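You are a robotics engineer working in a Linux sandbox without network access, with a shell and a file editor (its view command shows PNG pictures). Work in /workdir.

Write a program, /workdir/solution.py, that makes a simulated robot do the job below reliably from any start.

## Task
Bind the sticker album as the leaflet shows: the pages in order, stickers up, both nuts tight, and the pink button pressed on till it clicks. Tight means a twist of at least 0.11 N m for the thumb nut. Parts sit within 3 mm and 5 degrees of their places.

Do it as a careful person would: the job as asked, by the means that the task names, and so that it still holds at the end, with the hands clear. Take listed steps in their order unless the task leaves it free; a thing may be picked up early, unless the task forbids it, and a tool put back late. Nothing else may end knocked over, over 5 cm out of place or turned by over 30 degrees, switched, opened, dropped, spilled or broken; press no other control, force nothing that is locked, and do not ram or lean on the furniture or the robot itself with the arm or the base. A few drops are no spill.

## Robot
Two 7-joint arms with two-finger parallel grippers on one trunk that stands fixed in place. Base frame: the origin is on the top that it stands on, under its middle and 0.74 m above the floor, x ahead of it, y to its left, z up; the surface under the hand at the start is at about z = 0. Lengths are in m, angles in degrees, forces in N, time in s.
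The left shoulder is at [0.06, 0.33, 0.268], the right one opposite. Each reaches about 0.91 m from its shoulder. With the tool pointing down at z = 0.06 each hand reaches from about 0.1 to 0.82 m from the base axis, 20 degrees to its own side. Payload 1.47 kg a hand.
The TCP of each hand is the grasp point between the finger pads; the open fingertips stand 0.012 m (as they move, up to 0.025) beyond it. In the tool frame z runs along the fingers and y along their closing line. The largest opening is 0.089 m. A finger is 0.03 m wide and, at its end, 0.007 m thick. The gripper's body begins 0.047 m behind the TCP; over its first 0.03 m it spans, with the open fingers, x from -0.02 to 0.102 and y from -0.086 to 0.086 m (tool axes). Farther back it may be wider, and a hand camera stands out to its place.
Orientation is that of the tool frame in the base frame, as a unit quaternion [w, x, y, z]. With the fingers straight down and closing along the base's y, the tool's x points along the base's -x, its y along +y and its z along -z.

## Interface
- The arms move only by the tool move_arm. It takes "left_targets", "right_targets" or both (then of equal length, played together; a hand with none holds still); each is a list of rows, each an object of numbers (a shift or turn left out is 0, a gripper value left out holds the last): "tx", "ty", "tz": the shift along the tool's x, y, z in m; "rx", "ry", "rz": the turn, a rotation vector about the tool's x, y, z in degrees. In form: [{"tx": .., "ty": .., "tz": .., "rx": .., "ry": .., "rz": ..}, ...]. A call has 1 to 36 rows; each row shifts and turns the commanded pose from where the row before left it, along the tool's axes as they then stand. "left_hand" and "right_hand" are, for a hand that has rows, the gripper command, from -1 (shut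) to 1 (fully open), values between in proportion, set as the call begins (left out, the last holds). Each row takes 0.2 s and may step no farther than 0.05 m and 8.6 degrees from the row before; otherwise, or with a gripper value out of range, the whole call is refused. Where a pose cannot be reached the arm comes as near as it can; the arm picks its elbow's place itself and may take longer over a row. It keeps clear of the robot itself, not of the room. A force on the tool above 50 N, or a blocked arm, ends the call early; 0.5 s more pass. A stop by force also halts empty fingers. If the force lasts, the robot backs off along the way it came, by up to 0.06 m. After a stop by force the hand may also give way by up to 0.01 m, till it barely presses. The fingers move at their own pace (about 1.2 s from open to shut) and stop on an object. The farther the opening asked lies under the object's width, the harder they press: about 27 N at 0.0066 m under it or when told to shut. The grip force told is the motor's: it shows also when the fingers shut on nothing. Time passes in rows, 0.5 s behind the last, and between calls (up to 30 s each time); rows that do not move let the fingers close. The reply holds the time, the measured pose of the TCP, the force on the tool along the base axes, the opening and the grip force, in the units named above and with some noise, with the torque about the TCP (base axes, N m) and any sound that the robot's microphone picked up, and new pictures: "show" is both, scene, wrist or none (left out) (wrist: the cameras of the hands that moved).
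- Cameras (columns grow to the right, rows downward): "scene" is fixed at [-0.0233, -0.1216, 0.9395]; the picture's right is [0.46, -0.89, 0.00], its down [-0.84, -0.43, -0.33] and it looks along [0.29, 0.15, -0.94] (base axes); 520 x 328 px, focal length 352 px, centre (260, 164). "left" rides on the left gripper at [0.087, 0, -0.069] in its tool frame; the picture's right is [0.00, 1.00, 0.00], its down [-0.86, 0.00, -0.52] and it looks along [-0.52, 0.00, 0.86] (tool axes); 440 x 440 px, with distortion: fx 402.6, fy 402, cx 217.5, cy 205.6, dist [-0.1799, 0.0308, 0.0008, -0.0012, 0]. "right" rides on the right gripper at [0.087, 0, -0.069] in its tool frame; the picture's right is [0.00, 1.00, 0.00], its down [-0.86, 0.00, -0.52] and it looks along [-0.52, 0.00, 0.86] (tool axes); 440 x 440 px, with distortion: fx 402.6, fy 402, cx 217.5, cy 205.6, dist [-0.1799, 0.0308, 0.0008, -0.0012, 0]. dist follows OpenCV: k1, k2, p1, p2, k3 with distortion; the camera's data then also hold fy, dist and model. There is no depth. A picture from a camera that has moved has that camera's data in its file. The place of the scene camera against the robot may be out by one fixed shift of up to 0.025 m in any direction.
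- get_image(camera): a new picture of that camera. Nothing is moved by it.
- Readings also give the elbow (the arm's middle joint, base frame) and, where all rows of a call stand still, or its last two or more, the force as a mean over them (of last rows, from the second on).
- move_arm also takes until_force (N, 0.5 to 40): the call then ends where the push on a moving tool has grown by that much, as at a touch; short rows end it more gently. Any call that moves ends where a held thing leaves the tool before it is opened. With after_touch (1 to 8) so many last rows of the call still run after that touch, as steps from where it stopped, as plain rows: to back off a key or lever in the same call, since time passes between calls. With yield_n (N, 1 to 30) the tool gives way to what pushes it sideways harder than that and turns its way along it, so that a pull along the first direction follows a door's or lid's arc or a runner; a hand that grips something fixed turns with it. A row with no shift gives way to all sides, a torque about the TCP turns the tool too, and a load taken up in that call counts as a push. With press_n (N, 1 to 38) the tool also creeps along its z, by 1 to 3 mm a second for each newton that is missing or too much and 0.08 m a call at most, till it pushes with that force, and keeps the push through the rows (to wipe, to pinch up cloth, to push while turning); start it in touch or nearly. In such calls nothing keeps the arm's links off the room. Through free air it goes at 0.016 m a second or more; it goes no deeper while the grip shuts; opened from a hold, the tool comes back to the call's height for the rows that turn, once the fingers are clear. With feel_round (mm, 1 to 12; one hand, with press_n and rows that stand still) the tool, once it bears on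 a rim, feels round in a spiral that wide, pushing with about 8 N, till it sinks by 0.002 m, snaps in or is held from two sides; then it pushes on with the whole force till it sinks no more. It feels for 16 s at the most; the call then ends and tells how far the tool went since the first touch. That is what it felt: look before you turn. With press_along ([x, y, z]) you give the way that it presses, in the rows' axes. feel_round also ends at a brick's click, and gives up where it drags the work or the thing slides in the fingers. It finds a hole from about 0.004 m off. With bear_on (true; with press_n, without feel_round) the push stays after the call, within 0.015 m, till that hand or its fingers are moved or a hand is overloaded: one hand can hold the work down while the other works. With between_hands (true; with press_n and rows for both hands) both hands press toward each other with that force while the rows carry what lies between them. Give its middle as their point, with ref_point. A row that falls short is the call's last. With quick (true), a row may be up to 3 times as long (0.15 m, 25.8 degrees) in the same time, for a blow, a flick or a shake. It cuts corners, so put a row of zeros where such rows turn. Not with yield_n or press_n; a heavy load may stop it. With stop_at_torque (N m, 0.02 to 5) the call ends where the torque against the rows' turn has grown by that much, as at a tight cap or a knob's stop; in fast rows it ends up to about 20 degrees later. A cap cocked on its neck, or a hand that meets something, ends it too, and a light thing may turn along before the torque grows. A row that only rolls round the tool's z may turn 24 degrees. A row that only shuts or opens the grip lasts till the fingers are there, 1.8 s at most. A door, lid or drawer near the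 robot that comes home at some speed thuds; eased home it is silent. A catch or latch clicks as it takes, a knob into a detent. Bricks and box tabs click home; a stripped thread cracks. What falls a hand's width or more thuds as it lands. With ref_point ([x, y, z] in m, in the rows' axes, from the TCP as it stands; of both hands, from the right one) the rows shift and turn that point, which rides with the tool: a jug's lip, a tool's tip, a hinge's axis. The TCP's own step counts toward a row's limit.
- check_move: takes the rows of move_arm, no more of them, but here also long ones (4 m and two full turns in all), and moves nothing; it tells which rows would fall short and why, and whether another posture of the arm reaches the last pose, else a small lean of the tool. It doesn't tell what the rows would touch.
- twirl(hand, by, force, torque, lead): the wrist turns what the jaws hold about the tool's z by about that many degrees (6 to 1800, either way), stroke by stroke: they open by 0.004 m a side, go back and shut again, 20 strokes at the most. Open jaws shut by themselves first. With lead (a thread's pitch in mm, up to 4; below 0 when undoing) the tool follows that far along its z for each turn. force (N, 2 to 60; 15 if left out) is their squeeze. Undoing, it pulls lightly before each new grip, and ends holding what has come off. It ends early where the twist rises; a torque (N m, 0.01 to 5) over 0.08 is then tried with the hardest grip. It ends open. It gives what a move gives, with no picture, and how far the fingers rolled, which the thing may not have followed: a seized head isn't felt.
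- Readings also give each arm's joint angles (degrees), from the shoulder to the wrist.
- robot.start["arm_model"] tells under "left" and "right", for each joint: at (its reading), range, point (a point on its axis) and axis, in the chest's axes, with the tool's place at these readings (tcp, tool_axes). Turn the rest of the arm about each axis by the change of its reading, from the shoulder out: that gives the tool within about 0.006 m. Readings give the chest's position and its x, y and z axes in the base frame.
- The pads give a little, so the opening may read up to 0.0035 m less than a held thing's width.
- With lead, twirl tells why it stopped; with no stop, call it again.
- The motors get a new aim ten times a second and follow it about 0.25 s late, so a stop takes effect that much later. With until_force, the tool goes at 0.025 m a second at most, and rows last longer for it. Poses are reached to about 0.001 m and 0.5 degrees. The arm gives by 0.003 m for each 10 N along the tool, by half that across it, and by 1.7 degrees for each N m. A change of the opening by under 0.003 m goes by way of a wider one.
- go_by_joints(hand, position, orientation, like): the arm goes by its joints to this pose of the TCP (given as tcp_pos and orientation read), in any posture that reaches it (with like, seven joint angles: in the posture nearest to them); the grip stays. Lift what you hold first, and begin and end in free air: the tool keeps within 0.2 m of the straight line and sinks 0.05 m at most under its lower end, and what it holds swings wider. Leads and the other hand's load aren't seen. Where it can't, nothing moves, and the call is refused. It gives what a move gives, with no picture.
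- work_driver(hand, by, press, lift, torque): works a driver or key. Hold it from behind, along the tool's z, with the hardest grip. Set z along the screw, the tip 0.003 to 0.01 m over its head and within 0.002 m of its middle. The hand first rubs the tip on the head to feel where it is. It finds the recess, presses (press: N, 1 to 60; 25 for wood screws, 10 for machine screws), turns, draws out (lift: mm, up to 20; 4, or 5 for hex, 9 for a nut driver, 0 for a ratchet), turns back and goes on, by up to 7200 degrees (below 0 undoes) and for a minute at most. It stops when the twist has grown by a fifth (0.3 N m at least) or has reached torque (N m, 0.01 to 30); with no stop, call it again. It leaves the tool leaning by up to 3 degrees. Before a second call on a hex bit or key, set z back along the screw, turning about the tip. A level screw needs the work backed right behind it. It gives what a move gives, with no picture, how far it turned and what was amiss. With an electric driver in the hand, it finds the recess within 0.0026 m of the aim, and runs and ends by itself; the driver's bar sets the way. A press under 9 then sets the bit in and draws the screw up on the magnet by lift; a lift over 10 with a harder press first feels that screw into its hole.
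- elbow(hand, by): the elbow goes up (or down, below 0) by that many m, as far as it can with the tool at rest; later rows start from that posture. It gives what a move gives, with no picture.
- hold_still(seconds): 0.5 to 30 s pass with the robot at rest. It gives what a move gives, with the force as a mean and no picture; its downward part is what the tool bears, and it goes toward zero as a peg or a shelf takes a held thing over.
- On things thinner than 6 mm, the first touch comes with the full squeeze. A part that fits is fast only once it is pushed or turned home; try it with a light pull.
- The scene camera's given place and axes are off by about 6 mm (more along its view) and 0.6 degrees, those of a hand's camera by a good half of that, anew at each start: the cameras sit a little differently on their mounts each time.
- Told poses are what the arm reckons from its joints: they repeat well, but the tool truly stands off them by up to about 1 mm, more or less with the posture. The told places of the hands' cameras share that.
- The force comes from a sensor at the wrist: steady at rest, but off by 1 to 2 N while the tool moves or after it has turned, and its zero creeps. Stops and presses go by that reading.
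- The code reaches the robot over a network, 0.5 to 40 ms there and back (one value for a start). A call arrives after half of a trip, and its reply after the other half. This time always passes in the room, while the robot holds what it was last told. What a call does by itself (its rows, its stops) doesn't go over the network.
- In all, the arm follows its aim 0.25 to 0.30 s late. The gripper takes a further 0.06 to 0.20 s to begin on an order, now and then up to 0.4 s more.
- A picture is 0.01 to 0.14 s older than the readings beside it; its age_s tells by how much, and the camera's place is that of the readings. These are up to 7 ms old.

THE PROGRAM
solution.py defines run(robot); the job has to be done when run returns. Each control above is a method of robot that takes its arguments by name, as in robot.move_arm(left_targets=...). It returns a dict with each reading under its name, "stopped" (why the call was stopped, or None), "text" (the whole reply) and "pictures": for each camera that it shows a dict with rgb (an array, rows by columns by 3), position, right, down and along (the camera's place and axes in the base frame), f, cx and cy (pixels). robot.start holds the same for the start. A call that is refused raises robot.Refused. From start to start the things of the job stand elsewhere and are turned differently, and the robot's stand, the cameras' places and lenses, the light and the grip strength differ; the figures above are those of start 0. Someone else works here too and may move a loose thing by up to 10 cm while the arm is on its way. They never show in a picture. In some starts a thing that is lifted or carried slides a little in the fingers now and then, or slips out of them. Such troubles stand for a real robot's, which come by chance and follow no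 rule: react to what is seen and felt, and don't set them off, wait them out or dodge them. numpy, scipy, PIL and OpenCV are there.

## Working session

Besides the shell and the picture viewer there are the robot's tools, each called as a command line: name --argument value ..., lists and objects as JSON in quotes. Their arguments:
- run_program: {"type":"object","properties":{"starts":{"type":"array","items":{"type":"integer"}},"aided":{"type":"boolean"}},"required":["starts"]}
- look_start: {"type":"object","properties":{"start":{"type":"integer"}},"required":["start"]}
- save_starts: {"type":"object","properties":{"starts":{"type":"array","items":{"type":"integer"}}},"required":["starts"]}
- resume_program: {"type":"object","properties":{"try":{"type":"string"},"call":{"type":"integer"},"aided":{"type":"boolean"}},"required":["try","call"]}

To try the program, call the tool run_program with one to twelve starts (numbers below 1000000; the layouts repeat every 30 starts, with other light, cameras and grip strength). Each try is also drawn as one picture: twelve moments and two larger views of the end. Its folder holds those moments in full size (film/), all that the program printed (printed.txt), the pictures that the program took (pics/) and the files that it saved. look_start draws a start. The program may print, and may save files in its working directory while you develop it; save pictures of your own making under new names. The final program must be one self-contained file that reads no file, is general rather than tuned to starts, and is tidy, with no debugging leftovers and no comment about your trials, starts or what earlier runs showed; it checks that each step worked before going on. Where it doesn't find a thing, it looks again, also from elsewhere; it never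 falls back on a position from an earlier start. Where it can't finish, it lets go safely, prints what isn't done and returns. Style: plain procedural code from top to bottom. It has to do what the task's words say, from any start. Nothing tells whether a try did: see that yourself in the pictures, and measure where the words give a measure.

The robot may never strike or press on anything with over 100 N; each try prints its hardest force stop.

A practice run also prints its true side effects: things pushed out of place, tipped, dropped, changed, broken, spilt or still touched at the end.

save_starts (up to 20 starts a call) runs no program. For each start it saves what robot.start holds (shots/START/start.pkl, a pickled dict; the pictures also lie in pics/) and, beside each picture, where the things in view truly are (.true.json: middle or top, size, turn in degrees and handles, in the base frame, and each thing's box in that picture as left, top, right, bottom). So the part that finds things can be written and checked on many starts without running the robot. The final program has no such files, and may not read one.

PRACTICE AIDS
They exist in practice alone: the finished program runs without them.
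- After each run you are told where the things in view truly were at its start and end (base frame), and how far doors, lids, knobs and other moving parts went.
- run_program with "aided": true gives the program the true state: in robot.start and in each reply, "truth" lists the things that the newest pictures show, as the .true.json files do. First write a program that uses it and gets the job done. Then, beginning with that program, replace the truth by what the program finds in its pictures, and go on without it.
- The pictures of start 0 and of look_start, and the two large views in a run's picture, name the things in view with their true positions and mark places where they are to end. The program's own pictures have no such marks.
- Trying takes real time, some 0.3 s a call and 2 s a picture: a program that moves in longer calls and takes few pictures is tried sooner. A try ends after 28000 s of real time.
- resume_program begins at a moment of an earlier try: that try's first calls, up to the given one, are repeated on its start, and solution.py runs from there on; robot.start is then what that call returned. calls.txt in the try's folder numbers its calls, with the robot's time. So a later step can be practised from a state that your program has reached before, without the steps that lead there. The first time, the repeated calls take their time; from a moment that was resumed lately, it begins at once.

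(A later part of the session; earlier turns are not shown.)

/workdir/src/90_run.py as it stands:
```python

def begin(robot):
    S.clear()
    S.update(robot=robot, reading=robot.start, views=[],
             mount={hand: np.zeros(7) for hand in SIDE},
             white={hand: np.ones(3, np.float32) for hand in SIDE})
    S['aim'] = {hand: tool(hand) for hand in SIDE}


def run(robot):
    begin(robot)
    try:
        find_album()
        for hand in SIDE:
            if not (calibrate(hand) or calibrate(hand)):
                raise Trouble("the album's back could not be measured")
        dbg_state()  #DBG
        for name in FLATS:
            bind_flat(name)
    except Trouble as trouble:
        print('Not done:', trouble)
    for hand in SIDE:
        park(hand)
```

```bash
cd /workdir && ls && cat build.sh && wc -l src/* && cat src/00_head.py src/10_arm.py
```

```text
build.sh
dev
out
pics
runs
shots
solution.py
src
start0
#!/bin/bash
cd /workdir
if [ "$1" = final ]; then cat src/[0-8]*.py src/90_run.py | grep -v '#DBG' > solution.py; else cat src/*.py $1 > solution.py; fi
python3 -c "import ast;ast.parse(open('solution.py').read())" && wc -l solution.py
  112 src/00_head.py
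  203 src/10_arm.py
  339 src/20_see.py
  154 src/30_flat.py
   23 src/90_run.py
   32 src/95_dbg.py
  863 total
"""Binds the sticker album: six pages, cover, spine bar, two thumb nuts, press button.

Poses are 4 x 4 matrices in the base frame. A flat part's frame lies in the middle of its top
face, x toward its holes, y along its length. Lengths are in m, angles in degrees.
"""
import cv2
import numpy as np
from scipy.optimize import least_squares

# The parts, as the leaflet orders them. Each page has its index tab at its own place.
PAGES = ('red', 'orange', 'yellow', 'green', 'blue', 'purple')
FLATS = PAGES + ('cover', 'bar')
TAB_Y = dict(zip(PAGES, (0.05, 0.03, 0.01, -0.01, -0.03, -0.05)))
HALF_LENGTH = 0.06
HALF_WIDTH = dict.fromkeys(PAGES + ('cover', 'back'), 0.026) | {'bar': 0.009}
THICK = dict.fromkeys(PAGES, 0.0025) | {'cover': 0.003, 'bar': 0.006, 'back': 0.0037}
POST_X, POST_Y, POST_HEIGHT = 0.017, 0.04, 0.033
STUD = (-0.012, -0.042)
BOARD_Z = 0.009
BOARD_HALF = (0.16, 0.295)
SUPPORT_HEIGHT = 0.008
# Hue, its spread and the least saturation of each part in a white-balanced picture.
COLOUR = {'red': (0, 9, 0.42), 'orange': (26, 8, 0.5), 'yellow': (52, 9, 0.45),
          'green': (135, 22, 0.25), 'blue': (217, 12, 0.35), 'purple': (266, 18, 0.25),
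          'cover': (188, 14, 0.35), 'back': (188, 14, 0.35), 'bar': (14, 14, 0.2),
          'nut': (44, 13, 0.42), 'button': (338, 20, 0.16)}

# The robot. SIDE is the sign of y on a hand's own side.
SIDE = {'left': 1, 'right': -1}
OTHER = {'left': 'right', 'right': 'left'}
FULL_GAP = 0.0888
FINGER_HALF = 0.015
GAPS = (0.0, 0.013, 0.022, 0.031, 0.044, 0.053, 0.062, 0.071, 0.0888)
TIP_DEPTHS = (0.0254, 0.0254, 0.0253, 0.0248, 0.0237, 0.0225, 0.0206, 0.0185, 0.0123)
TRAVEL_Z = 0.15

S = {}


class Trouble(Exception):
    """A step that could not be done."""


# ---------------------------------------------------------------- geometry

def rot(vector):
    return cv2.Rodrigues(np.asarray(vector, float))[0]


def rotvec(matrix):
    return cv2.Rodrigues(np.ascontiguousarray(matrix))[0].ravel()


def rot_z(angle):
    return rot([0, 0, np.radians(angle)])


def frame(position, rotation=np.eye(3)):
    pose = np.eye(4)
    pose[:3, :3], pose[:3, 3] = rotation, position
    return pose


def inverse(pose):
    return frame(-pose[:3, :3].T @ pose[:3, 3], pose[:3, :3].T)


def apply(pose, points):
    return np.asarray(points, float) @ pose[:3, :3].T + pose[:3, 3]


def nudge(pose, change):
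    return pose @ frame(change[:3], rot(change[3:6]))


def shifted(pose, shift):
    return frame(pose[:3, 3] + shift, pose[:3, :3])


def at_height(pose, z):
    return shifted(pose, [0, 0, z - pose[2, 3]])


def unit(vector):
    return np.asarray(vector, float) / np.linalg.norm(vector)


def wrap(angle):
    return (angle + 180) % 360 - 180


def heading(vector):
    return np.degrees(np.arctan2(vector[1], vector[0]))


def slant(axis):
    return np.degrees(np.arccos(np.clip(axis[2], -1, 1)))


def tool_pose(position, yaw, lean=0.0):
    """Fingers down, the camera looking toward yaw; lean tips the fingers that way too."""
    return frame(position, rot_z(yaw) @ np.diag([-1.0, 1, -1]) @ rot([0, -np.radians(lean), 0]))


def tool_yaw(pose):
    return wrap(heading(pose[:3, 1]) - 90)


def tip_depth(gap):
    """How far the fingertips stand beyond the TCP."""
    return float(np.interp(gap, GAPS, TIP_DEPTHS))


# ---------------------------------------------------------------- arm model

def shoulder(hand):
    return np.array([0.06, 0.33 * SIDE[hand]])


def arm_at(hand, joints):
    """The TCP's pose and each joint's point and axis at these joint angles."""
    model = S['robot'].start['arm_model'][hand]
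    pose, points, axes = frame(S['robot'].start['chest position']), [], []
    for rest, point, axis, angle in zip(model['at'], model['point'], model['axis'], joints):
        points.append(apply(pose, point))
        axes.append(pose[:3, :3] @ unit(axis))
        turn = rot(unit(axis) * np.radians(angle - rest))
        pose = pose @ frame(point - turn @ point, turn)
    tcp = pose @ frame(model['tcp'], np.transpose(model['tool_axes']))
    return tcp, np.array(points), np.array(axes)


def azimuth(hand, position):
    """The direction from the shoulder, counted toward the other arm."""
    return -SIDE[hand] * heading(position[:2] - shoulder(hand))


def wrist_roll(hand, pose):
    """About what the last joint reads in this pose."""
    return wrap(azimuth(hand, pose[:3, 3]) + SIDE[hand] * tool_yaw(pose) - 180)


def joints_for(hand, pose, first):
    """The joint angles for a pose with the first joint given, or None."""
    joints = np.array([first, -5, azimuth(hand, pose[:3, 3]) - first, 125, 0, 50,
                       wrist_roll(hand, pose)])
    for _ in range(40):
        tcp, points, axes = arm_at(hand, joints)
        error = np.r_[pose[:3, 3] - tcp[:3, 3], 0.3 * rotvec(pose[:3, :3] @ tcp[:3, :3].T)]
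        if np.abs(error).max() < 3e-4:
            low, high = np.transpose(S['robot'].start['arm_model'][hand]['range'])
            margin = np.array([5, 5, 5, 2, 5, 5, 8])
            return joints if np.all((joints > low + margin) & (joints < high - margin)) else None
        jac = np.vstack([np.cross(axes, tcp[:3, 3] - points).T, 0.3 * axes.T])[:, 1:]
        step = np.linalg.solve(jac.T @ jac + 1e-4 * np.eye(6), jac.T @ error)
        joints[1:] += np.degrees(step * min(1, 0.4 / np.abs(step).max()))
    return None


def posture(hand, poses):
    """Joint angles for the first pose from which all poses are reached with the elbow up and
    not swung outward, where the room's wall may be; or None."""
    bearing = azimuth(hand, poses[-1][:3, 3])
    for first in 0.6 * bearing + np.array([0, -10, 10, -20, 20, -30, 30]):
        found = []
        for pose in poses:
            joints = joints_for(hand, pose, first)
            if joints is None:
                break
            elbow = arm_at(hand, joints)[1][3]
            if SIDE[hand] * elbow[1] > (0.355 if hand == 'right' else 0.45) or elbow[2] < 0.3:
                break
            found.append(joints)
        else:
            return found[0]
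    return None


# ---------------------------------------------------------------- moving

def tool(hand):
    """The measured pose of the TCP."""
    quat = unit(S['reading'][hand + '_orientation'])
    half = np.arctan2(np.linalg.norm(quat[1:]), quat[0])
    return frame(S['reading'][hand + '_tcp_pos'], rot(2 * quat[1:] / np.sinc(half / np.pi)))


def gap(hand):
    return S['reading'][hand + '_finger_gap']


def note(hand, reply, aim=None):
    """Keeps a reply and the commanded pose, from which the next rows count."""
    S['reading'] = reply
    now = tool(hand)
    if aim is not None and not reply['stopped']:
        miss = inverse(now) @ aim
        if np.linalg.norm(miss[:3, 3]) < 0.004 and np.linalg.norm(rotvec(miss[:3, :3])) < 0.035:
            now = aim
    S['aim'][hand] = now
    dbg_call(hand, reply, aim)  #DBG
    return reply


def follow(hand, poses, **options):
    """Moves through closely spaced poses; ends at the first stop."""
    for start in range(0, len(poses), 36):
        rows, last = [], S['aim'][hand]
        for pose in poses[start:start + 36]:
            step = inverse(last) @ pose
            values = np.r_[step[:3, 3], np.degrees(rotvec(step[:3, :3]))]
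            rows.append(dict(zip(('tx', 'ty', 'tz', 'rx', 'ry', 'rz'), map(float, values))))
            last = pose
        reply = note(hand, S['robot'].move_arm(**{hand + '_targets': rows}, **options), last)
        if reply['stopped']:
            break
    return reply


def line(hand, start, end, step):
    """Poses along a straight line; the wrist turns the way round that its joint allows."""
    spin = wrap(tool_yaw(end) - tool_yaw(start))
    swing = azimuth(hand, end[:3, 3]) - azimuth(hand, start[:3, 3])
    if abs(spin) > 30 and abs(wrist_roll(hand, start) + swing + SIDE[hand] * spin) > 180:
        spin -= 360 * np.sign(spin)
    rest = rotvec(start[:3, :3].T @ rot_z(-spin) @ end[:3, :3])
    shift = end[:3, 3] - start[:3, 3]
    count = int(np.ceil(max(np.linalg.norm(shift) / step,
                            (abs(spin) + np.degrees(np.linalg.norm(rest))) / 8, 1)))
    return [frame(start[:3, 3] + s * shift, rot_z(s * spin) @ start[:3, :3] @ rot(s * rest))
            for s in np.arange(1, count + 1) / count]


def glide(hand, pose, step=0.03, **options):
    return follow(hand, line(hand, S['aim'][hand], pose, step), **options)


def feel(hand, pose, force=4, step=0.003):
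    """Goes toward a pose; tells whether something was touched on the way."""
    return bool(glide(hand, pose, step, until_force=force)['stopped'])


def rise(hand, z, step=0.03):
    if S['aim'][hand][2, 3] < z - 0.002:
        glide(hand, at_height(S['aim'][hand], z), step)


def settle(hand, pose, tolerance=0.0005):
    """Goes to a pose and trims away what the joints leave over."""
    glide(hand, pose, 0.01)
    for _ in range(5):
        miss = pose[:3, 3] - tool(hand)[:3, 3]
        if np.linalg.norm(miss * [1, 1, 0.6]) < tolerance:
            break
        S['aim'][hand] = shifted(pose, -0.6 * miss)
        glide(hand, pose)


def set_gap(hand, width):
    command = float(np.clip(2 * width / FULL_GAP - 1, -1, 1))
    follow(hand, [S['aim'][hand]], **{hand + '_hand': command})


def swing(hand, pose, joints):
    """Goes by the joints, through free air."""
    turn = rotvec(pose[:3, :3])
    half = np.linalg.norm(turn) / 2
    quat = np.r_[np.cos(half), turn / 2 * np.sinc(half / np.pi)]
    try:
        note(hand, S['robot'].go_by_joints(hand=hand, position=pose[:3, 3].tolist(),
                                           orientation=quat.tolist(), like=joints.tolist()), pose)
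    except S['robot'].Refused as e:
        print('REFUSED', e)  #DBG
        glide(hand, pose)


def park(hand):
    """Takes a hand high and out of the other's way."""
    side = SIDE[hand]
    y = max(0.34, side * S['middle'][1] + 0.4) if 'middle' in S else 0.36
    pose = tool_pose([0.45, side * y, 0.38], 90 * side)
    if np.linalg.norm(tool(hand)[:3, 3] - pose[:3, 3]) > 0.03:
        rise(hand, TRAVEL_Z)
        swing(hand, pose, posture(hand, [pose]))


def travel(hand, pose, then=()):
    """Brings an empty hand to a pose, in a posture that also suits the poses to come."""
    high = at_height(pose, max(pose[2, 3], TRAVEL_Z))
    joints = posture(hand, [high, pose, *then])
    if joints is None:
        raise Trouble('a place is out of reach')
    park(OTHER[hand])
    rise(hand, TRAVEL_Z)
    swing(hand, high, joints)
    if pose[2, 3] < high[2, 3]:
        glide(hand, pose)
    if np.linalg.norm(tool(hand)[:3, 3] - pose[:3, 3]) > 0.01:
        raise Trouble('the arm was kept from a place')


def carry(hand, pose):
    """Takes what the hand holds along a level line that keeps off the arm's own base."""
    poses = line(hand, S['aim'][hand], pose, 0.025)
    least = min(0.24, *(np.linalg.norm(p[:2, 3] - shoulder(hand)) for p in (poses[0], pose)))
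    for p in poses:
        out = p[:2, 3] - shoulder(hand)
        p[:2, 3] = shoulder(hand) + unit(out) * max(least, np.linalg.norm(out))
    follow(hand, poses)


def hands_for(position):
    """Both hands, the better placed one first."""
    return sorted(SIDE, key=lambda hand: abs(np.linalg.norm(position[:2] - shoulder(hand)) - 0.36))
```

```bash
cd /workdir && cat src/20_see.py
```

```text
# ---------------------------------------------------------------- pictures

def look(hand):
    """A new picture from a hand at rest, with its colours balanced."""
    pic = dict(follow(hand, [S['aim'][hand]], show='wrist')['pictures'][hand])
    return prepare(pic, hand, tool(hand), gap(hand))


def prepare(pic, hand, pose, opening):
    rgb = pic['rgb'].astype(np.float32)
    bright = rgb.max(2)
    plain = (bright - rgb.min(2) < 0.35 * bright) & (bright > 60) & (bright < 245)
    if plain.mean() > 0.2:
        S['white'][hand] = np.median(rgb[plain] / rgb[plain].mean(1)[:, None], 0)
    smooth = cv2.GaussianBlur(rgb / S['white'][hand], (0, 0), 0.8)
    u, _, v = np.linalg.svd(np.transpose([pic['right'], pic['down'], pic['along']]))
    pic.update(hand=hand, tool=pose, gap=opening, told=frame(pic['position'], u @ v), smooth=smooth,
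               hsv=cv2.cvtColor(smooth / 255, cv2.COLOR_RGB2HSV))
    dbg_pic(pic)  #DBG
    return pic


def camera(pic):
    """The camera's pose, with its mount's error taken out."""
    return nudge(pic['told'], S['mount'][pic['hand']])


def lens(pic):
    scale = 1 + S['mount'][pic['hand']][6]
    return np.array([pic['f'], pic['fy']]) * scale, np.array([pic['cx'], pic['cy']])


def project(pic, points):
    local = apply(inverse(camera(pic)), points)
    depth = np.maximum(local[..., 2], 1e-4)
    x, y = np.clip(local[..., 0] / depth, -1, 1), np.clip(local[..., 1] / depth, -1, 1)
    k1, k2, p1, p2, k3 = pic['dist']
    r = x * x + y * y
    radial = 1 + r * (k1 + r * (k2 + r * k3))
    focal, centre = lens(pic)
    return centre + focal * np.stack([x * radial + 2 * p1 * x * y + p2 * (r + 2 * x * x),
                                      y * radial + 2 * p2 * x * y + p1 * (r + 2 * y * y)], -1)


def rays(pic, pixels):
    focal, centre = lens(pic)
    flat = ((np.asarray(pixels, float) - centre) / focal).reshape(-1, 1, 2)
    flat = cv2.undistortPoints(flat, np.eye(3), np.asarray(pic['dist'], float))[:, 0]
    return np.c_[flat, np.ones(len(flat))] @ camera(pic)[:3, :3].T


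def on_plane(pic, pixels, z):
    eye, directions = camera(pic)[:3, 3], rays(pic, pixels)
    return eye + directions * ((z - eye[2]) / np.minimum(directions[:, 2], -0.05))[:, None]


def sample(image, pixels):
    pixels = pixels.reshape(len(pixels), -1, 2).astype(np.float32)
    return cv2.remap(image, pixels[..., 0], pixels[..., 1], cv2.INTER_LINEAR,
                     borderMode=cv2.BORDER_REPLICATE)


def in_view(pic, points, margin=0.001):
    """Which points lie in the picture and not behind a finger."""
    pixels = project(pic, points)
    seen = np.all((pixels > 4) & (pixels < np.array(pic['rgb'].shape[1::-1]) - 5), axis=1)
    back = inverse(pic['tool'])
    eye, ends = apply(back, camera(pic)[:3, 3]), apply(back, points)
    tip = tip_depth(pic['gap'])
    for x in np.linspace(-FINGER_HALF - margin, FINGER_HALF + margin, 12):
        share = (x - eye[0]) / np.minimum(ends[:, 0] - eye[0], -1e-6)
        _, y, z = (eye + share[:, None] * (ends - eye)).T
        thickness = np.interp(tip - z, [0.012, 0.016, 0.04], [0.007, 0.012, 0.03])
        across = np.abs(y) - pic['gap'] / 2
        seen &= ~((share < 1.02) & (z < tip + margin) & (across > -margin)
                  & (across < thickness + margin))
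    return seen


def coloured(hsv, name):
    hue, spread, least = COLOUR[name]
    return ((np.abs(wrap(hsv[..., 0] - hue)) < spread) & (hsv[..., 1] > least)
            & (hsv[..., 2] > 0.12))


def share_coloured(pic, name, points):
    """The share of these points that show the part's colour; nan if few are in view."""
    seen = in_view(pic, points)
    if seen.sum() < 0.2 * len(points):
        return np.nan
    return coloured(sample(pic['hsv'], project(pic, points[seen])), name).mean()


def patches(pic, name):
    """The outlines of the patches that have a part's colour."""
    mask = coloured(pic['hsv'], name).astype(np.uint8)
    mask = cv2.morphologyEx(mask, cv2.MORPH_CLOSE, np.ones((3, 3), np.uint8))
    mask = cv2.morphologyEx(mask, cv2.MORPH_OPEN, np.ones((3, 3), np.uint8))
    contours = cv2.findContours(mask, cv2.RETR_EXTERNAL, cv2.CHAIN_APPROX_NONE)[0]
    return [c[:, 0] for c in contours if cv2.contourArea(c) > 30]


# ---------------------------------------------------------------- seeing flat parts

def grid(xs, ys):
    return np.array([[x, y, 0] for x in xs for y in ys])


def pictured_share(pic, name, pose, x):
    """How much of a lengthwise band is taken up by stickers or the label."""
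    band = grid(x + np.array([-0.002, 0, 0.002]), np.linspace(-0.05, 0.05, 40))
    return 1 - share_coloured(pic, name, apply(pose, band))


def spot_flats(pic, name):
    """Rough poses of the things in a picture that look like this part, face up."""
    z = BOARD_Z + THICK[name] + (0 if name == 'back' else SUPPORT_HEIGHT)
    found = []
    for contour in patches(pic, name):
        ground = on_plane(pic, contour, z)[:, :2].astype(np.float32)
        middle, size, angle = cv2.minAreaRect(ground * 1000)
        if size[0] > size[1]:
            size, angle = size[::-1], angle + 90
        extra = size[0] / 1000 - 2 * HALF_WIDTH[name]
        if not (100 < size[1] < 142 and -0.007 < extra < 0.018):
            continue
        pose = frame([*np.divide(middle, 1000), z], rot_z(wrap(2 * angle) / 2))
        if name != 'bar':
            near, far = (pictured_share(pic, name, pose, x) for x in (-0.012, 0.012))
            if not (max(near, far) < 0.2 if name == 'back' else abs(near - far) > 0.2):
                continue
            if name != 'back' and far > near:
                pose = pose @ frame([0, 0, 0], rot_z(180))
        if name in PAGES:
            pose = pose @ frame([0.003, 0, 0])
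        if on_table(pose[:3, 3], -0.02):
            found.append(pose)
    return found


def on_table(position, margin=0.0):
    """Whether a place lies before the leaflet, whose drawings have the parts' colours."""
    limit = S['middle'][0] + 0.21 if 'middle' in S else 0.55
    return 0 < position[0] < limit + margin and abs(position[1]) < 0.7


def outline(name):
    """Points along the rim of a flat part's top face, and their outward directions."""
    width, points, normals = HALF_WIDTH[name], [], []
    for side in (-1, 1):
        for y in np.arange(-0.057, 0.058, 0.002):
            if side > 0 or abs(y - TAB_Y.get(name, 1)) > 0.013:
                points.append([side * width, y, 0])
                normals.append([side, 0, 0])
        for x in np.arange(0.002 - width, width - 0.0019, 0.001):
            points.append([x, side * HALF_LENGTH, 0])
            normals.append([0, side, 0])
    return np.array(points, float), np.array(normals, float)


def edge_offsets(slope, weight, offsets):
    """Where each row of slope has its best peak, and whether that is a true edge."""
    a, b, c = slope[:, :-2], slope[:, 1:-1], slope[:, 2:]
    merit = b * (weight * np.ones_like(slope))[:, 1:-1] * ((b >= a) & (b >= c))
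    best = np.arange(len(slope)), merit.argmax(1)
    a, b, c = a[best], b[best], c[best]
    return offsets[1:-1][best[1]] + 0.25 * (a - c) / np.minimum(a - 2 * b + c, -1e-6), merit[best] > 2


def off_colour(profiles, colour):
    """How far pixels are from a colour, however bright or dark it is lit."""
    return np.linalg.norm(profiles - (profiles @ unit(colour))[..., None] * unit(colour), axis=-1)


def flat_edges(pic, name, pose, reach, rim):
    """Pairs points of a part's outline with the edges found near them in the picture. The
    outline is its silhouette or, with rim, that of its top face, for a part in the stack."""
    points, normals = outline(name)
    inner = apply(pose, points - 0.0025 * normals)
    if not rim:
        eye = apply(inverse(pose), camera(pic)[:3, 3])
        points[((eye - points) * normals).sum(1) > 0, 2] -= THICK[name]
    seen = in_view(pic, apply(pose, points))
    if seen.sum() < 20:
        return None
    points, normals, inner = points[seen], normals[seen], project(pic, inner[seen])
    pixels = project(pic, apply(pose, points))
    along = project(pic, apply(pose, points + 1e-4 * np.cross([0, 0, 1], normals))) - pixels
    across = along[:, ::-1] * [1, -1] / np.linalg.norm(along, axis=1)[:, None]
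    across *= np.sign((across * (project(pic, apply(pose, points + 1e-4 * normals)) - pixels))
                      .sum(1))[:, None]
    own = coloured(sample(pic['hsv'], inner), name)[:, 0]
    if own.sum() < 10:
        return None
    colour = np.median(sample(pic['smooth'], inner)[own, 0], 0)
    offsets = np.arange(-reach - 0.5, reach + 0.6, 0.5)
    inside, before, after = (
        sample(pic['smooth'], pixels[:, None] + across[:, None] * (offsets + shift)[:, None])
        for shift in (-2.5, -0.5, 0.5))
    if rim:
        slope = np.linalg.norm(after - before, axis=-1)
        weight = np.exp(-((inside - colour) ** 2).sum(-1) / (0.09 * colour @ colour))
    else:
        slope, weight = off_colour(after, colour) - off_colour(before, colour), 1
    exact, good = edge_offsets(slope, weight, offsets)
    if good.sum() < 15:
        return None
    return points[good], (pixels + across * exact[:, None])[good], across[good], len(points)


def softened(errors):
    """Errors with the outliers tamed."""
    return np.sign(errors) * np.sqrt(np.log1p(errors ** 2))


def edge_misses(pic, pose, edges):
    points, pixels, across, _ = edges
    return ((project(pic, apply(pose, points)) - pixels) * across).sum(1)


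def fit_flat(pic, name, guess, spread, rim=False, reaches=(16, 8, 4, 3)):
    """Fits a part's outline to a picture. spread tells how far each of the six coordinates may
    be from the guess. Gives the pose and the share of the visible outline that agrees."""
    spread = np.r_[spread[:3], np.radians(spread[3:])]
    change = np.zeros(6)
    for reach in reaches:
        edges = flat_edges(pic, name, nudge(guess, change), reach, rim)
        if edges is None:
            return guess, 0.0
        soft = max(0.5, reach / 5)

        def misses(x):
            errors = edge_misses(pic, nudge(guess, x), edges) / soft
            return np.r_[softened(errors), 2 * x / spread]

        change = least_squares(misses, change, x_scale=spread, max_nfev=20).x
    pose = nudge(guess, change)
    score = (np.abs(edge_misses(pic, pose, edges)) < 1).sum() / edges[3]
    dbg_fit(pic, name, pose, edges, score)  #DBG
    return pose, score


# ---------------------------------------------------------------- finding the album

def view_pose(target, yaw, height):
    """The upright tool's pose at this height that has the target in the picture's middle."""
    pose = tool_pose([target[0], target[1], height], yaw)
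    return pose @ frame([0.6 * (height + 0.069 - target[2]) - 0.087, 0, 0])


def find_album():
    """Roughly finds the album's back in its jig."""
    park('right')
    for hand, x, y in (('left', 0.3, 0.05), ('left', 0.26, -0.05), ('left', 0.36, 0.15),
                       ('right', 0.3, -0.1), ('left', 0.2, 0.05)):
        travel(hand, tool_pose([x, y, 0.3], 0, -15))
        found = spot_flats(look(hand), 'back')
        if found:
            S['album'] = dict.fromkeys(SIDE, min(found, key=lambda pose: pose[0, 3]))
            S['middle'] = S['album'][hand][:3, 3]
            return
    raise Trouble("the album's back was not found")


def calibrate(hand):
    """Views the album's back from several sides and touches it. That gives the error of the
    camera's mount and the back's pose as this arm reckons it."""
    side, album, pics = SIDE[hand], S['album'][hand], []
    yaw = heading(album[:3, 0])
    set_gap(hand, FULL_GAP)
    for turn, height, dx, dy in ((90, 0.24, 0, 0.07), (20, 0.1, 0.025, 0), (180, 0.1, -0.025, 0),
                                 (90, 0.1, 0.03, 0), (90, 0.1, -0.03, 0)):
        pose = view_pose(album[:3, 3] + [dx, side * dy, 0], yaw + side * turn, height)
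        (glide if pics else travel)(hand, pose)
        pics.append(look(hand))
    S['views'].append(pics[0])
    rough = [min(spot_flats(pic, 'back'), default=album,
                 key=lambda pose: np.linalg.norm(pose[:3, 3] - album[:3, 3])) for pic in pics]
    rough = [fit_flat(pic, 'back', pose, (0.01, 0.01, 0.005, 1, 1, 5), True)[0]
             for pic, pose in zip(pics, rough)]
    edges = [flat_edges(pic, 'back', pose, 3, True) for pic, pose in zip(pics, rough)]
    if any(e is None for e in edges):
        return False

    width, middle = 0.02, np.mean([pose[:3, 3] for pose in rough], 0)
    level = tool_pose(middle + [0, 0, tip_depth(width)], yaw + 90 * side)
    glide(hand, at_height(level, 0.09), **{hand + '_hand': 2 * width / FULL_GAP - 1})
    feel(hand, at_height(level, album[2, 3] + tip_depth(width) + 0.005), step=0.005)
    touched = feel(hand, at_height(level, album[2, 3] + tip_depth(width) - 0.005), 3, 0.001)
    push = S['reading'][hand + '_wrist_force'][2]
    z = tool(hand)[2, 3] - tip_depth(gap(hand))
    print('touch', touched, z, push)  #DBG
    rise(hand, 0.1)
    if not touched or abs(z - album[2, 3]) > 0.004:
        return False

    def album_at(x):
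        return frame([middle[0] + x[7], middle[1] + x[8], z], rot_z(yaw + np.degrees(x[9])))

    spread = np.array([0.003] * 3 + [0.005] * 3 + [0.007, 0.02, 0.02, 0.1])

    def misses(x):
        S['mount'][hand] = x[:7]
        errors = [edge_misses(pic, album_at(x), e) for pic, e in zip(pics, edges)]
        return np.r_[0.25 * softened(np.concatenate(errors)), x / spread]

    best = least_squares(misses, np.zeros(10), x_scale=spread).x
    error = np.median(np.abs(misses(best))) / 0.25
    S['album'][hand] = album_at(best)
    print('CAL', hand, best[:3] * 1000, np.degrees(best[3:6]), best[6], fmt(album_at(best)), 'err %.2f' % error)  #DBG
    return error < 0.7


def overviews():
    """Camera poses that between them show the whole table before the leaflet."""
    x, y = S['middle'][:2]
    for hand, dx, dy, yaw, height in (
            ('left', 0.0, 0.0, 90, 0.3), ('right', 0.0, 0.0, -90, 0.3),
            ('left', 0.0, 0.0, 0, 0.3), ('left', -0.12, 0.0, 180, 0.25),
            ('left', 0.05, 0.25, 0, 0.3), ('right', 0.05, -0.25, 0, 0.3),
            ('left', -0.1, 0.3, 130, 0.25), ('right', -0.1, -0.25, -130, 0.25),
            ('left', 0.1, 0.0, 0, 0.2), ('left', 0.0, 0.35, 70, 0.3)):
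        pose = view_pose([x + dx, y + dy, 0], yaw, height)
        if posture(hand, [pose]) is not None:
            yield hand, pose


def sightings(spot):
    """Yields what spot finds, first in the pictures at hand, then in new ones from all round."""
    for pic in S['views'][::-1]:
        yield from spot(pic)
    S['views'] = []
    for hand, pose in overviews():
        set_gap(hand, FULL_GAP)
        travel(hand, pose)
        S['views'].append(look(hand))
        yield from spot(S['views'][-1])
```

```bash
cd /workdir && cat src/30_flat.py src/90_run.py src/95_dbg.py; cat dev/ed.py dev/off.py
```

```text
# ---------------------------------------------------------------- pages, cover and bar

def stack_height(name):
    """The height of the stack under this part, over the album's back."""
    return sum(THICK[below] for below in FLATS[:FLATS.index(name)])


def seat(hand, name):
    """Where a part belongs."""
    return S['album'][hand] @ frame([POST_X if name == 'bar' else 0, 0,
                                     stack_height(name) + THICK[name]])


def flat_grip(hand, name, turned=False):
    """The tool's pose in a part's frame: across its width, beside a tab, the fingertips a
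    little below its underside."""
    tab = TAB_Y.get(name, 1)
    y = tab - 0.027 * np.sign(tab) if abs(tab) < 0.027 else 0.0
    below = -0.0005 if name == 'bar' else 0.002
    z = tip_depth(2 * HALF_WIDTH[name]) - THICK[name] - below
    return tool_pose([0, y, z], 90 * SIDE[hand] + 180 * turned)


def plan_flat(name, pose):
    """A hand and a grip with which the part can be both taken and put in."""
    for turned in (False, True):
        for hand in hands_for(pose[:3, 3]):
            grip = flat_grip(hand, name, turned)
            take, put = pose @ grip, seat(hand, name) @ grip
            if (posture(hand, [at_height(take, TRAVEL_Z), at_height(take, 0.1), take]) is not None
                    and posture(hand, [put]) is not None):
                return hand, grip
    return None, None


def measure_flat(hand, name, guess):
    """The exact pose of a part that lies under the hand, or None."""
    pic = look(hand)
    near = [pose for pose in spot_flats(pic, name)
            if np.linalg.norm(pose[:3, 3] - guess[:3, 3]) < 0.03]
    if name == 'bar':
        near = [pose if pose[:3, 0] @ guess[:3, 0] > 0 else pose @ frame([0, 0, 0], rot_z(180))
                for pose in near]
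    pose, score = fit_flat(pic, name, (near + [guess])[0], (0.01, 0.01, 0.01, 5, 5, 10))
    return pose if score > 0.6 else None


def take_flat(name, guess):
    """Looks at a part from close by and picks it up. Gives the hand and the part's pose in it."""
    hand, grip = plan_flat(name, guess)
    if hand is None:
        return None, None
    set_gap(hand, FULL_GAP)
    travel(hand, at_height(guess @ grip, 0.1), [guess @ grip])
    pose = measure_flat(hand, name, guess)
    if pose is None:
        return None, None
    if slant(pose[:3, 2]) < 3:
        pose = frame(pose[:3, 3], rot_z(heading(pose[:3, 0])))
    width = 2 * HALF_WIDTH[name]
    take = pose @ grip
    take = at_height(take, max(take[2, 3], floor_at(pose[:3, 3]) + tip_depth(width)))
    glide(hand, shifted(take, [0, 0, 0.018]), **{hand + '_hand': 2 * (width + 0.011) / FULL_GAP - 1})
    if feel(hand, take) and tool(hand)[2, 3] > take[2, 3] + 0.003:
        rise(hand, 0.1)
        return None, None
    set_gap(hand, width - 0.009)
    if not width - 0.005 < gap(hand) < width + 0.002:
        set_gap(hand, width + 0.011)
        rise(hand, 0.1)
        return None, None
    held = inverse(tool(hand)) @ pose
    rise(hand, take[2, 3] + 0.01, 0.005)
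    return hand, held


def floor_at(position):
    """The height of the board or, beside it, of the table."""
    return BOARD_Z if np.all(np.abs(position[:2] - S['middle'][:2]) < BOARD_HALF) else 0.0


def measure_held(hand, name, held):
    """The pose of a flat part in the hand, where it may have slid, or None."""
    pic = look(hand)
    if gap(hand) < 2 * HALF_WIDTH[name] - 0.006:
        return None
    best, best_score = None, 0.5
    for slide, sink, tip in ((0, 0, 0), (0.005, 0, 0), (-0.005, 0, 0), (0, 0, 8), (0, 0, -8),
                             (0.011, 0, 0), (-0.011, 0, 0), (0, 0, 17), (0, 0, -17)):
        guess = tool(hand) @ held @ frame([0, slide, sink], rot([np.radians(tip), 0, 0]))
        pose, score = fit_flat(pic, name, guess, (0.002, 0.01, 0.003, 10, 2, 2))
        if score > best_score:
            best, best_score = inverse(tool(hand)) @ pose, score
        if score > 0.8:
            break
    return best


def thread_flat(hand, name, held):
    """Lowers the held part over the posts and lets it go on the stack."""
    target = seat(hand, name)
    tips = S['album'][hand][2, 3] + POST_HEIGHT
    over = at_height(target, tips + THICK[name] + 0.009)
    rise(hand, (over @ inverse(held))[2, 3])
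    carry(hand, over @ inverse(held))
    for offset in ((0, 0), (0, 0), (0, 0.0015), (0, -0.0015), (0.0015, 0), (-0.0015, 0)):
        held = measure_held(hand, name, held)
        if held is None:
            return False
        print('HELD', name, fmt(inverse(held)))  #DBG
        aim = shifted(target, [*offset, 0]) @ inverse(held)
        start = shifted(aim, [0, 0, tips + THICK[name] + 0.002 - target[2, 3]])
        settle(hand, start)
        if not feel(hand, shifted(start, [0, 0, -0.007]), 4, 0.001):
            lowest = target[2, 3] - THICK[name] + 0.0007 + tip_depth(gap(hand))
            end = at_height(aim, max(aim[2, 3], lowest))
            feel(hand, end, 6, 0.003)
            if tool(hand)[2, 3] < end[2, 3] + 0.003:
                return True
        print('BLOCKED', name)  #DBG
        glide(hand, over @ inverse(held), 0.004)
    return False


def is_seated(hand, name):
    """Looks whether a part lies in its place."""
    target = seat(hand, name)
    pose, score = fit_flat(look(hand), name, target, (0.003, 0.003, 0.003, 3, 3, 3), True, (6, 4, 3))
    miss = inverse(target) @ pose
    print('SEAT', name, fmt(miss), score)  #DBG
    return score > 0.45 and np.linalg.norm(miss[:3, 3]) < 0.0025 and slant(miss[:3, 2]) < 3.5


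def bind_flat(name):
    for _ in range(4):
        hand = None
        for guess in sightings(lambda pic: spot_flats(pic, name)):
            hand, held = take_flat(name, guess)
            if hand:
                break
        if hand is None:
            break
        done = thread_flat(hand, name, held)
        set_gap(hand, 2 * HALF_WIDTH[name] + 0.008)
        rise(hand, 0.085, 0.01)
        glide(hand, view_pose(seat(hand, name)[:3, 3], tool_yaw(S['aim'][hand]), 0.11),
              **{hand + '_hand': 1})
        if is_seated(hand, name):
            return
        S['views'] = []
        raise Trouble('not seated')  #DBG
    raise Trouble(f'the {name} is not on the posts')


def begin(robot):
    S.clear()
    S.update(robot=robot, reading=robot.start, views=[],
             mount={hand: np.zeros(7) for hand in SIDE},
             white={hand: np.ones(3, np.float32) for hand in SIDE})
    S['aim'] = {hand: tool(hand) for hand in SIDE}


def run(robot):
    begin(robot)
    try:
        find_album()
        for hand in SIDE:
            if not (calibrate(hand) or calibrate(hand)):
                raise Trouble("the album's back could not be measured")
        dbg_state()  #DBG
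        for name in FLATS:
            bind_flat(name)
    except Trouble as trouble:
        print('Not done:', trouble)
    for hand in SIDE:
        park(hand)
import sys, pickle  #DBG
np.set_printoptions(precision=2, suppress=True, linewidth=200)
DBG = dict(n=0, calls=0, save=True)
def fmt(T):
    return '[%.1f %.1f %.1f | %.1f %.1f %.1f]' % (*(T[:3, 3] * 1000), *np.degrees([np.arcsin(np.clip(-T[1, 2], -1, 1)), np.arcsin(np.clip(T[0, 2], -1, 1))]), heading(T[:3, 0]))
def dbg_call(hand, r, aim):
    DBG['calls'] += 1
    f = sys._getframe(2); names = []
    while f and len(names) < 4:
        if f.f_code.co_name not in ('follow', 'glide'): names.append(f.f_code.co_name)
        f = f.f_back
    T = tool(hand)
    extra = [l for l in r['text'].split('\n') if not any(l.startswith(k) for k in ('clock', 'left_', 'right_', 'chest', 'stops so', 'hardest', 'left joints allow', 'right joints allow', 'pictures'))]
    print('  .%d %.0fs %s %s [%.1f %.1f %.1f] y%.0f s%.0f' % (DBG['calls'], r['clock'], hand[0], '<'.join(names[:2]), *(T[:3, 3] * 1000), tool_yaw(T), slant(-T[:3, 2])), 'e', None if aim is None else ((T[:3, 3] - aim[:3, 3]) * 1000).round(1), 'F', r[hand + '_wrist_force'], 'g%.1f/%.0f' % (gap(hand) * 1000, r[hand + '_gripper_force']), 'el%.2f' % r[hand + '_elbow'][1], 'J4,7=%.0f,%.0f' % (r[hand + '_joint angles'][3], r[hand + '_joint angles'][6]), ' ; '.join(extra)[:400])
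def dbg_pic(pic):
    if 'n' in pic: return
    DBG['n'] += 1; pic['n'] = DBG['n']
    if DBG['save']:
        print('  PIC', pic['n'])
        pickle.dump({k: v for k, v in pic.items() if k not in ('smooth', 'hsv')} | dict(S={k: S.get(k) for k in ('mount', 'album', 'middle', 'white')}), open('p%03d.pkl' % pic['n'], 'wb'))
def dbg_draw(pic, tag, model, found):
    im = cv2.resize(pic['rgb'], None, fx=2, fy=2, interpolation=cv2.INTER_CUBIC)
    for pts, col in ((found, (255, 0, 255)), (model, (0, 255, 0))):
        for p in pts: cv2.circle(im, tuple(np.round((p * 2 + 0.5) * 8).astype(int).tolist()), 8, col, -1, cv2.LINE_AA, 3)
    cv2.putText(im, tag, (5, 870), 0, 0.7, (255, 255, 0), 2)
    DBG['last'] = im
    if DBG['save']: cv2.imwrite('f%03d.jpg' % pic['n'], im[..., ::-1])
def dbg_fit(pic, name, pose, edges, score):
    print('  FIT', pic['n'], name, fmt(pose), '%.2f' % score, edges[3])
    dbg_draw(pic, '%s %.2f' % (name, score), project(pic, apply(pose, edges[0])), edges[1])
def dbg_state():
    print('STATE', {k: {h: np.asarray(v).tolist() for h, v in S[k].items()} for k in ('mount', 'album')}, S['middle'].tolist())
import sys,re
def sub(f,a,b,n=1):
    p='/workdir/src/'+f; s=open(p).read()
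    assert s.count(a)>=1,('missing',a[:60]); assert n==0 or s.count(a)==n,('count',s.count(a),a[:60])
    open(p,'w').write(s.replace(a,b))
def setfn(f,name,text):
    p='/workdir/src/'+f; s=open(p).read()
    m=re.search(r'^def %s\(.*?(?=^\S|\Z)'%name,s,re.S|re.M); assert m,name
    tail=re.search(r'\n*$',m.group(0)).group(0)
    open(p,'w').write(s[:m.start()]+(text.strip('\n')+tail if text.strip() else '')+s[m.end():])
import sys,pickle,types,json,glob; sys.path.insert(0,'/workdir')
import numpy as np, cv2
from PIL import Image
src=''.join(open(f).read() for f in sorted(glob.glob('/workdir/src/*.py')))
exec(src); DBG['save']=False
def fake(s):
    d=pickle.load(open(f'/workdir/shots/{s%30}/start.pkl','rb')); begin(types.SimpleNamespace(start=d)); return d
def getpic(run,n):
    p=pickle.load(open(glob.glob(f'/workdir/runs/{run}*/p{n:03d}.pkl')[0],'rb'))
    S.update({k:v for k,v in p.pop('S').items() if v is not None})
    return prepare(p,p['hand'],p['tool'],p['gap'])
```

```bash
cd /workdir && ls runs; grep -v '^  \.' runs/008*/printed.txt | cut -c1-220; echo ------; grep -v '^  \.' runs/007*/printed.txt | cut -c1-220; ls runs/008*; ls runs/007*
```

```text
002_start1
004_start0
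005_start0
006_start0
007_start0
008_start0
  PIC 1
  PIC 2
  PIC 3
  PIC 4
  PIC 5
  PIC 6
  FIT 2 back [320.3 61.2 18.3 | -1.4 0.0 -0.2] 0.92 214
  FIT 3 back [323.6 62.9 12.0 | -0.0 -0.4 -0.4] 0.64 214
  FIT 4 back [318.2 60.7 10.2 | 0.0 -1.1 -0.4] 0.71 214
  FIT 5 back [320.8 63.5 13.0 | -0.6 -0.5 -0.0] 0.66 214
  FIT 6 back [321.2 64.3 10.2 | 0.5 0.2 -0.3] 0.73 214
touch True 0.012882222222222222 0.5
CAL left [-0.31 -1.85 -2.58] [-0.12 -0.15 -0.04] 0.0035544019914644284 [321.7 61.3 12.9 | -0.0 0.0 -0.3] err 0.69
  PIC 7
  PIC 8
  PIC 9
  PIC 10
  PIC 11
  FIT 7 back [318.7 64.5 17.4 | 1.7 0.2 -0.0] 0.95 214
  FIT 8 back [318.5 59.3 13.6 | 0.7 -0.2 0.5] 0.72 214
  FIT 9 back [323.3 63.8 12.1 | -0.1 0.1 -0.1] 0.55 214
  FIT 10 back [318.6 63.2 12.4 | 0.1 0.3 -0.1] 0.68 214
  FIT 11 back [318.6 62.4 12.3 | 0.9 -1.0 0.7] 0.69 214
touch True 0.012782222222222226 0.1
CAL right [2.3  1.58 0.41] [-0.07  0.11 -0.13] 0.0017369079428996134 [321.4 61.2 12.8 | -0.0 0.0 0.2] err 0.62
STATE {'mount': {'left': [-0.0003051681688657656, -0.0018510045635341489, -0.0025776996423071156, -0.0021042342723345438, -0.002658383327958148, -0.000646722152403372, 0.0035544019914644284], 'right': [0.0023032341799462
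  PIC 12
  FIT 12 red [324.7 -164.9 17.9 | 0.3 -0.2 0.1] 1.00 203
  PIC 13
  FIT 13 red [320.9 60.6 57.1 | 0.3 0.8 0.2] 1.00 165
HELD red [0.0 0.4 17.6 | 0.5 0.7 89.9]
BLOCKED red
  PIC 14
  FIT 14 red [320.8 60.9 57.4 | 0.2 -0.2 0.2] 0.99 165
HELD red [0.2 0.4 17.8 | 0.5 0.7 90.0]
BLOCKED red
  PIC 15
  FIT 15 red [320.7 61.3 58.5 | -0.1 0.0 0.6] 1.00 166
HELD red [0.2 0.7 17.8 | 0.5 0.7 89.9]
BLOCKED red
  PIC 16
  FIT 16 red [321.2 61.4 57.5 | 0.3 0.2 0.1] 0.99 167
HELD red [0.5 0.4 17.6 | 0.5 0.7 89.9]
  PIC 17
  FIT 17 red [321.8 59.2 12.8 | -0.5 -0.3 0.1] 0.93 203
SEAT red [0.4 -2.0 -2.5 | -0.5 -0.3 -0.1] 0.9261083743842364
Not done: not seated
------
  PIC 1
  PIC 2
  PIC 3
  PIC 4
  PIC 5
  FIT 2 back [320.3 63.6 11.6 | -0.2 -0.1 -0.2] 0.97 214
  FIT 3 back [323.1 62.4 11.2 | -0.0 -0.2 -0.3] 0.97 214
  FIT 4 back [318.4 60.8 11.1 | -0.3 0.1 -0.3] 1.00 214
  FIT 5 back [320.8 63.5 11.7 | -0.3 0.2 -0.3] 0.97 214
touch True 0.012782222222222226 0.5
CAL left [-0.05 -1.19 -3.  ] [ 0.04 -0.08 -0.18] 0.0014183054721905496 [321.0 61.1 12.8 | -0.0 0.0 -0.2] err 0.11
  PIC 6
  PIC 7
  PIC 8
  PIC 9
  FIT 6 back [318.8 63.2 11.2 | 0.3 -0.1 -0.1] 0.97 214
  FIT 7 back [319.0 59.3 11.2 | 0.2 0.0 -0.1] 0.96 214
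  FIT 8 back [322.9 63.3 11.0 | -0.2 -0.1 -0.1] 1.00 214
  FIT 9 back [318.6 62.7 11.7 | 0.5 -0.1 -0.1] 0.96 214
touch True 0.012682222222222223 0.4
CAL right [-1.68  1.23 -0.49] [-0.27  1.36 -2.99] 0.00036950046118165025 [321.3 60.8 12.7 | -0.0 0.0 3.2] err 0.13
STATE {'mount': {'left': [-5.131190694298215e-05, -0.0011918362049328926, -0.0029950737965386926, 0.0006444513439091292, -0.0014228655844765628, -0.0032073075912579917, 0.0014183054721905496], 'right': [-0.00168276224320
  PIC 10
  FIT 10 red [324.3 -165.2 19.0 | 0.0 0.4 3.2] 1.00 203
  PIC 11
  FIT 11 red [321.0 61.4 56.7 | -0.2 0.9 4.8] 0.98 173
HELD red [0.3 -0.3 18.5 | -0.1 0.9 88.5]
  PIC 12
  FIT 12 red [321.4 62.6 18.6 | 1.7 0.7 3.4] 0.89 203
SEAT red [0.2 1.7 3.4 | 1.7 0.6 0.2] 0.8866995073891626
Not done: not seated
calls.txt
f002.jpg
f003.jpg
f004.jpg
f005.jpg
f006.jpg
f007.jpg
f008.jpg
f009.jpg
f010.jpg
f011.jpg
f012.jpg
f013.jpg
f014.jpg
f015.jpg
f016.jpg
f017.jpg
film
film.png
p001.pkl
p002.pkl
p003.pkl
p004.pkl
p005.pkl
p006.pkl
p007.pkl
p008.pkl
p009.pkl
p010.pkl
p011.pkl
p012.pkl
p013.pkl
p014.pkl
p015.pkl
p016.pkl
p017.pkl
pics
printed.txt
solution.py
calls.txt
f002.jpg
f003.jpg
f004.jpg
f005.jpg
f006.jpg
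f007.jpg
f008.jpg
f009.jpg
f010.jpg
f011.jpg
f012.jpg
film
film.png
p001.pkl
p002.pkl
p003.pkl
p004.pkl
p005.pkl
p006.pkl
p007.pkl
p008.pkl
p009.pkl
p010.pkl
p011.pkl
p012.pkl
pics
printed.txt
solution.py
```

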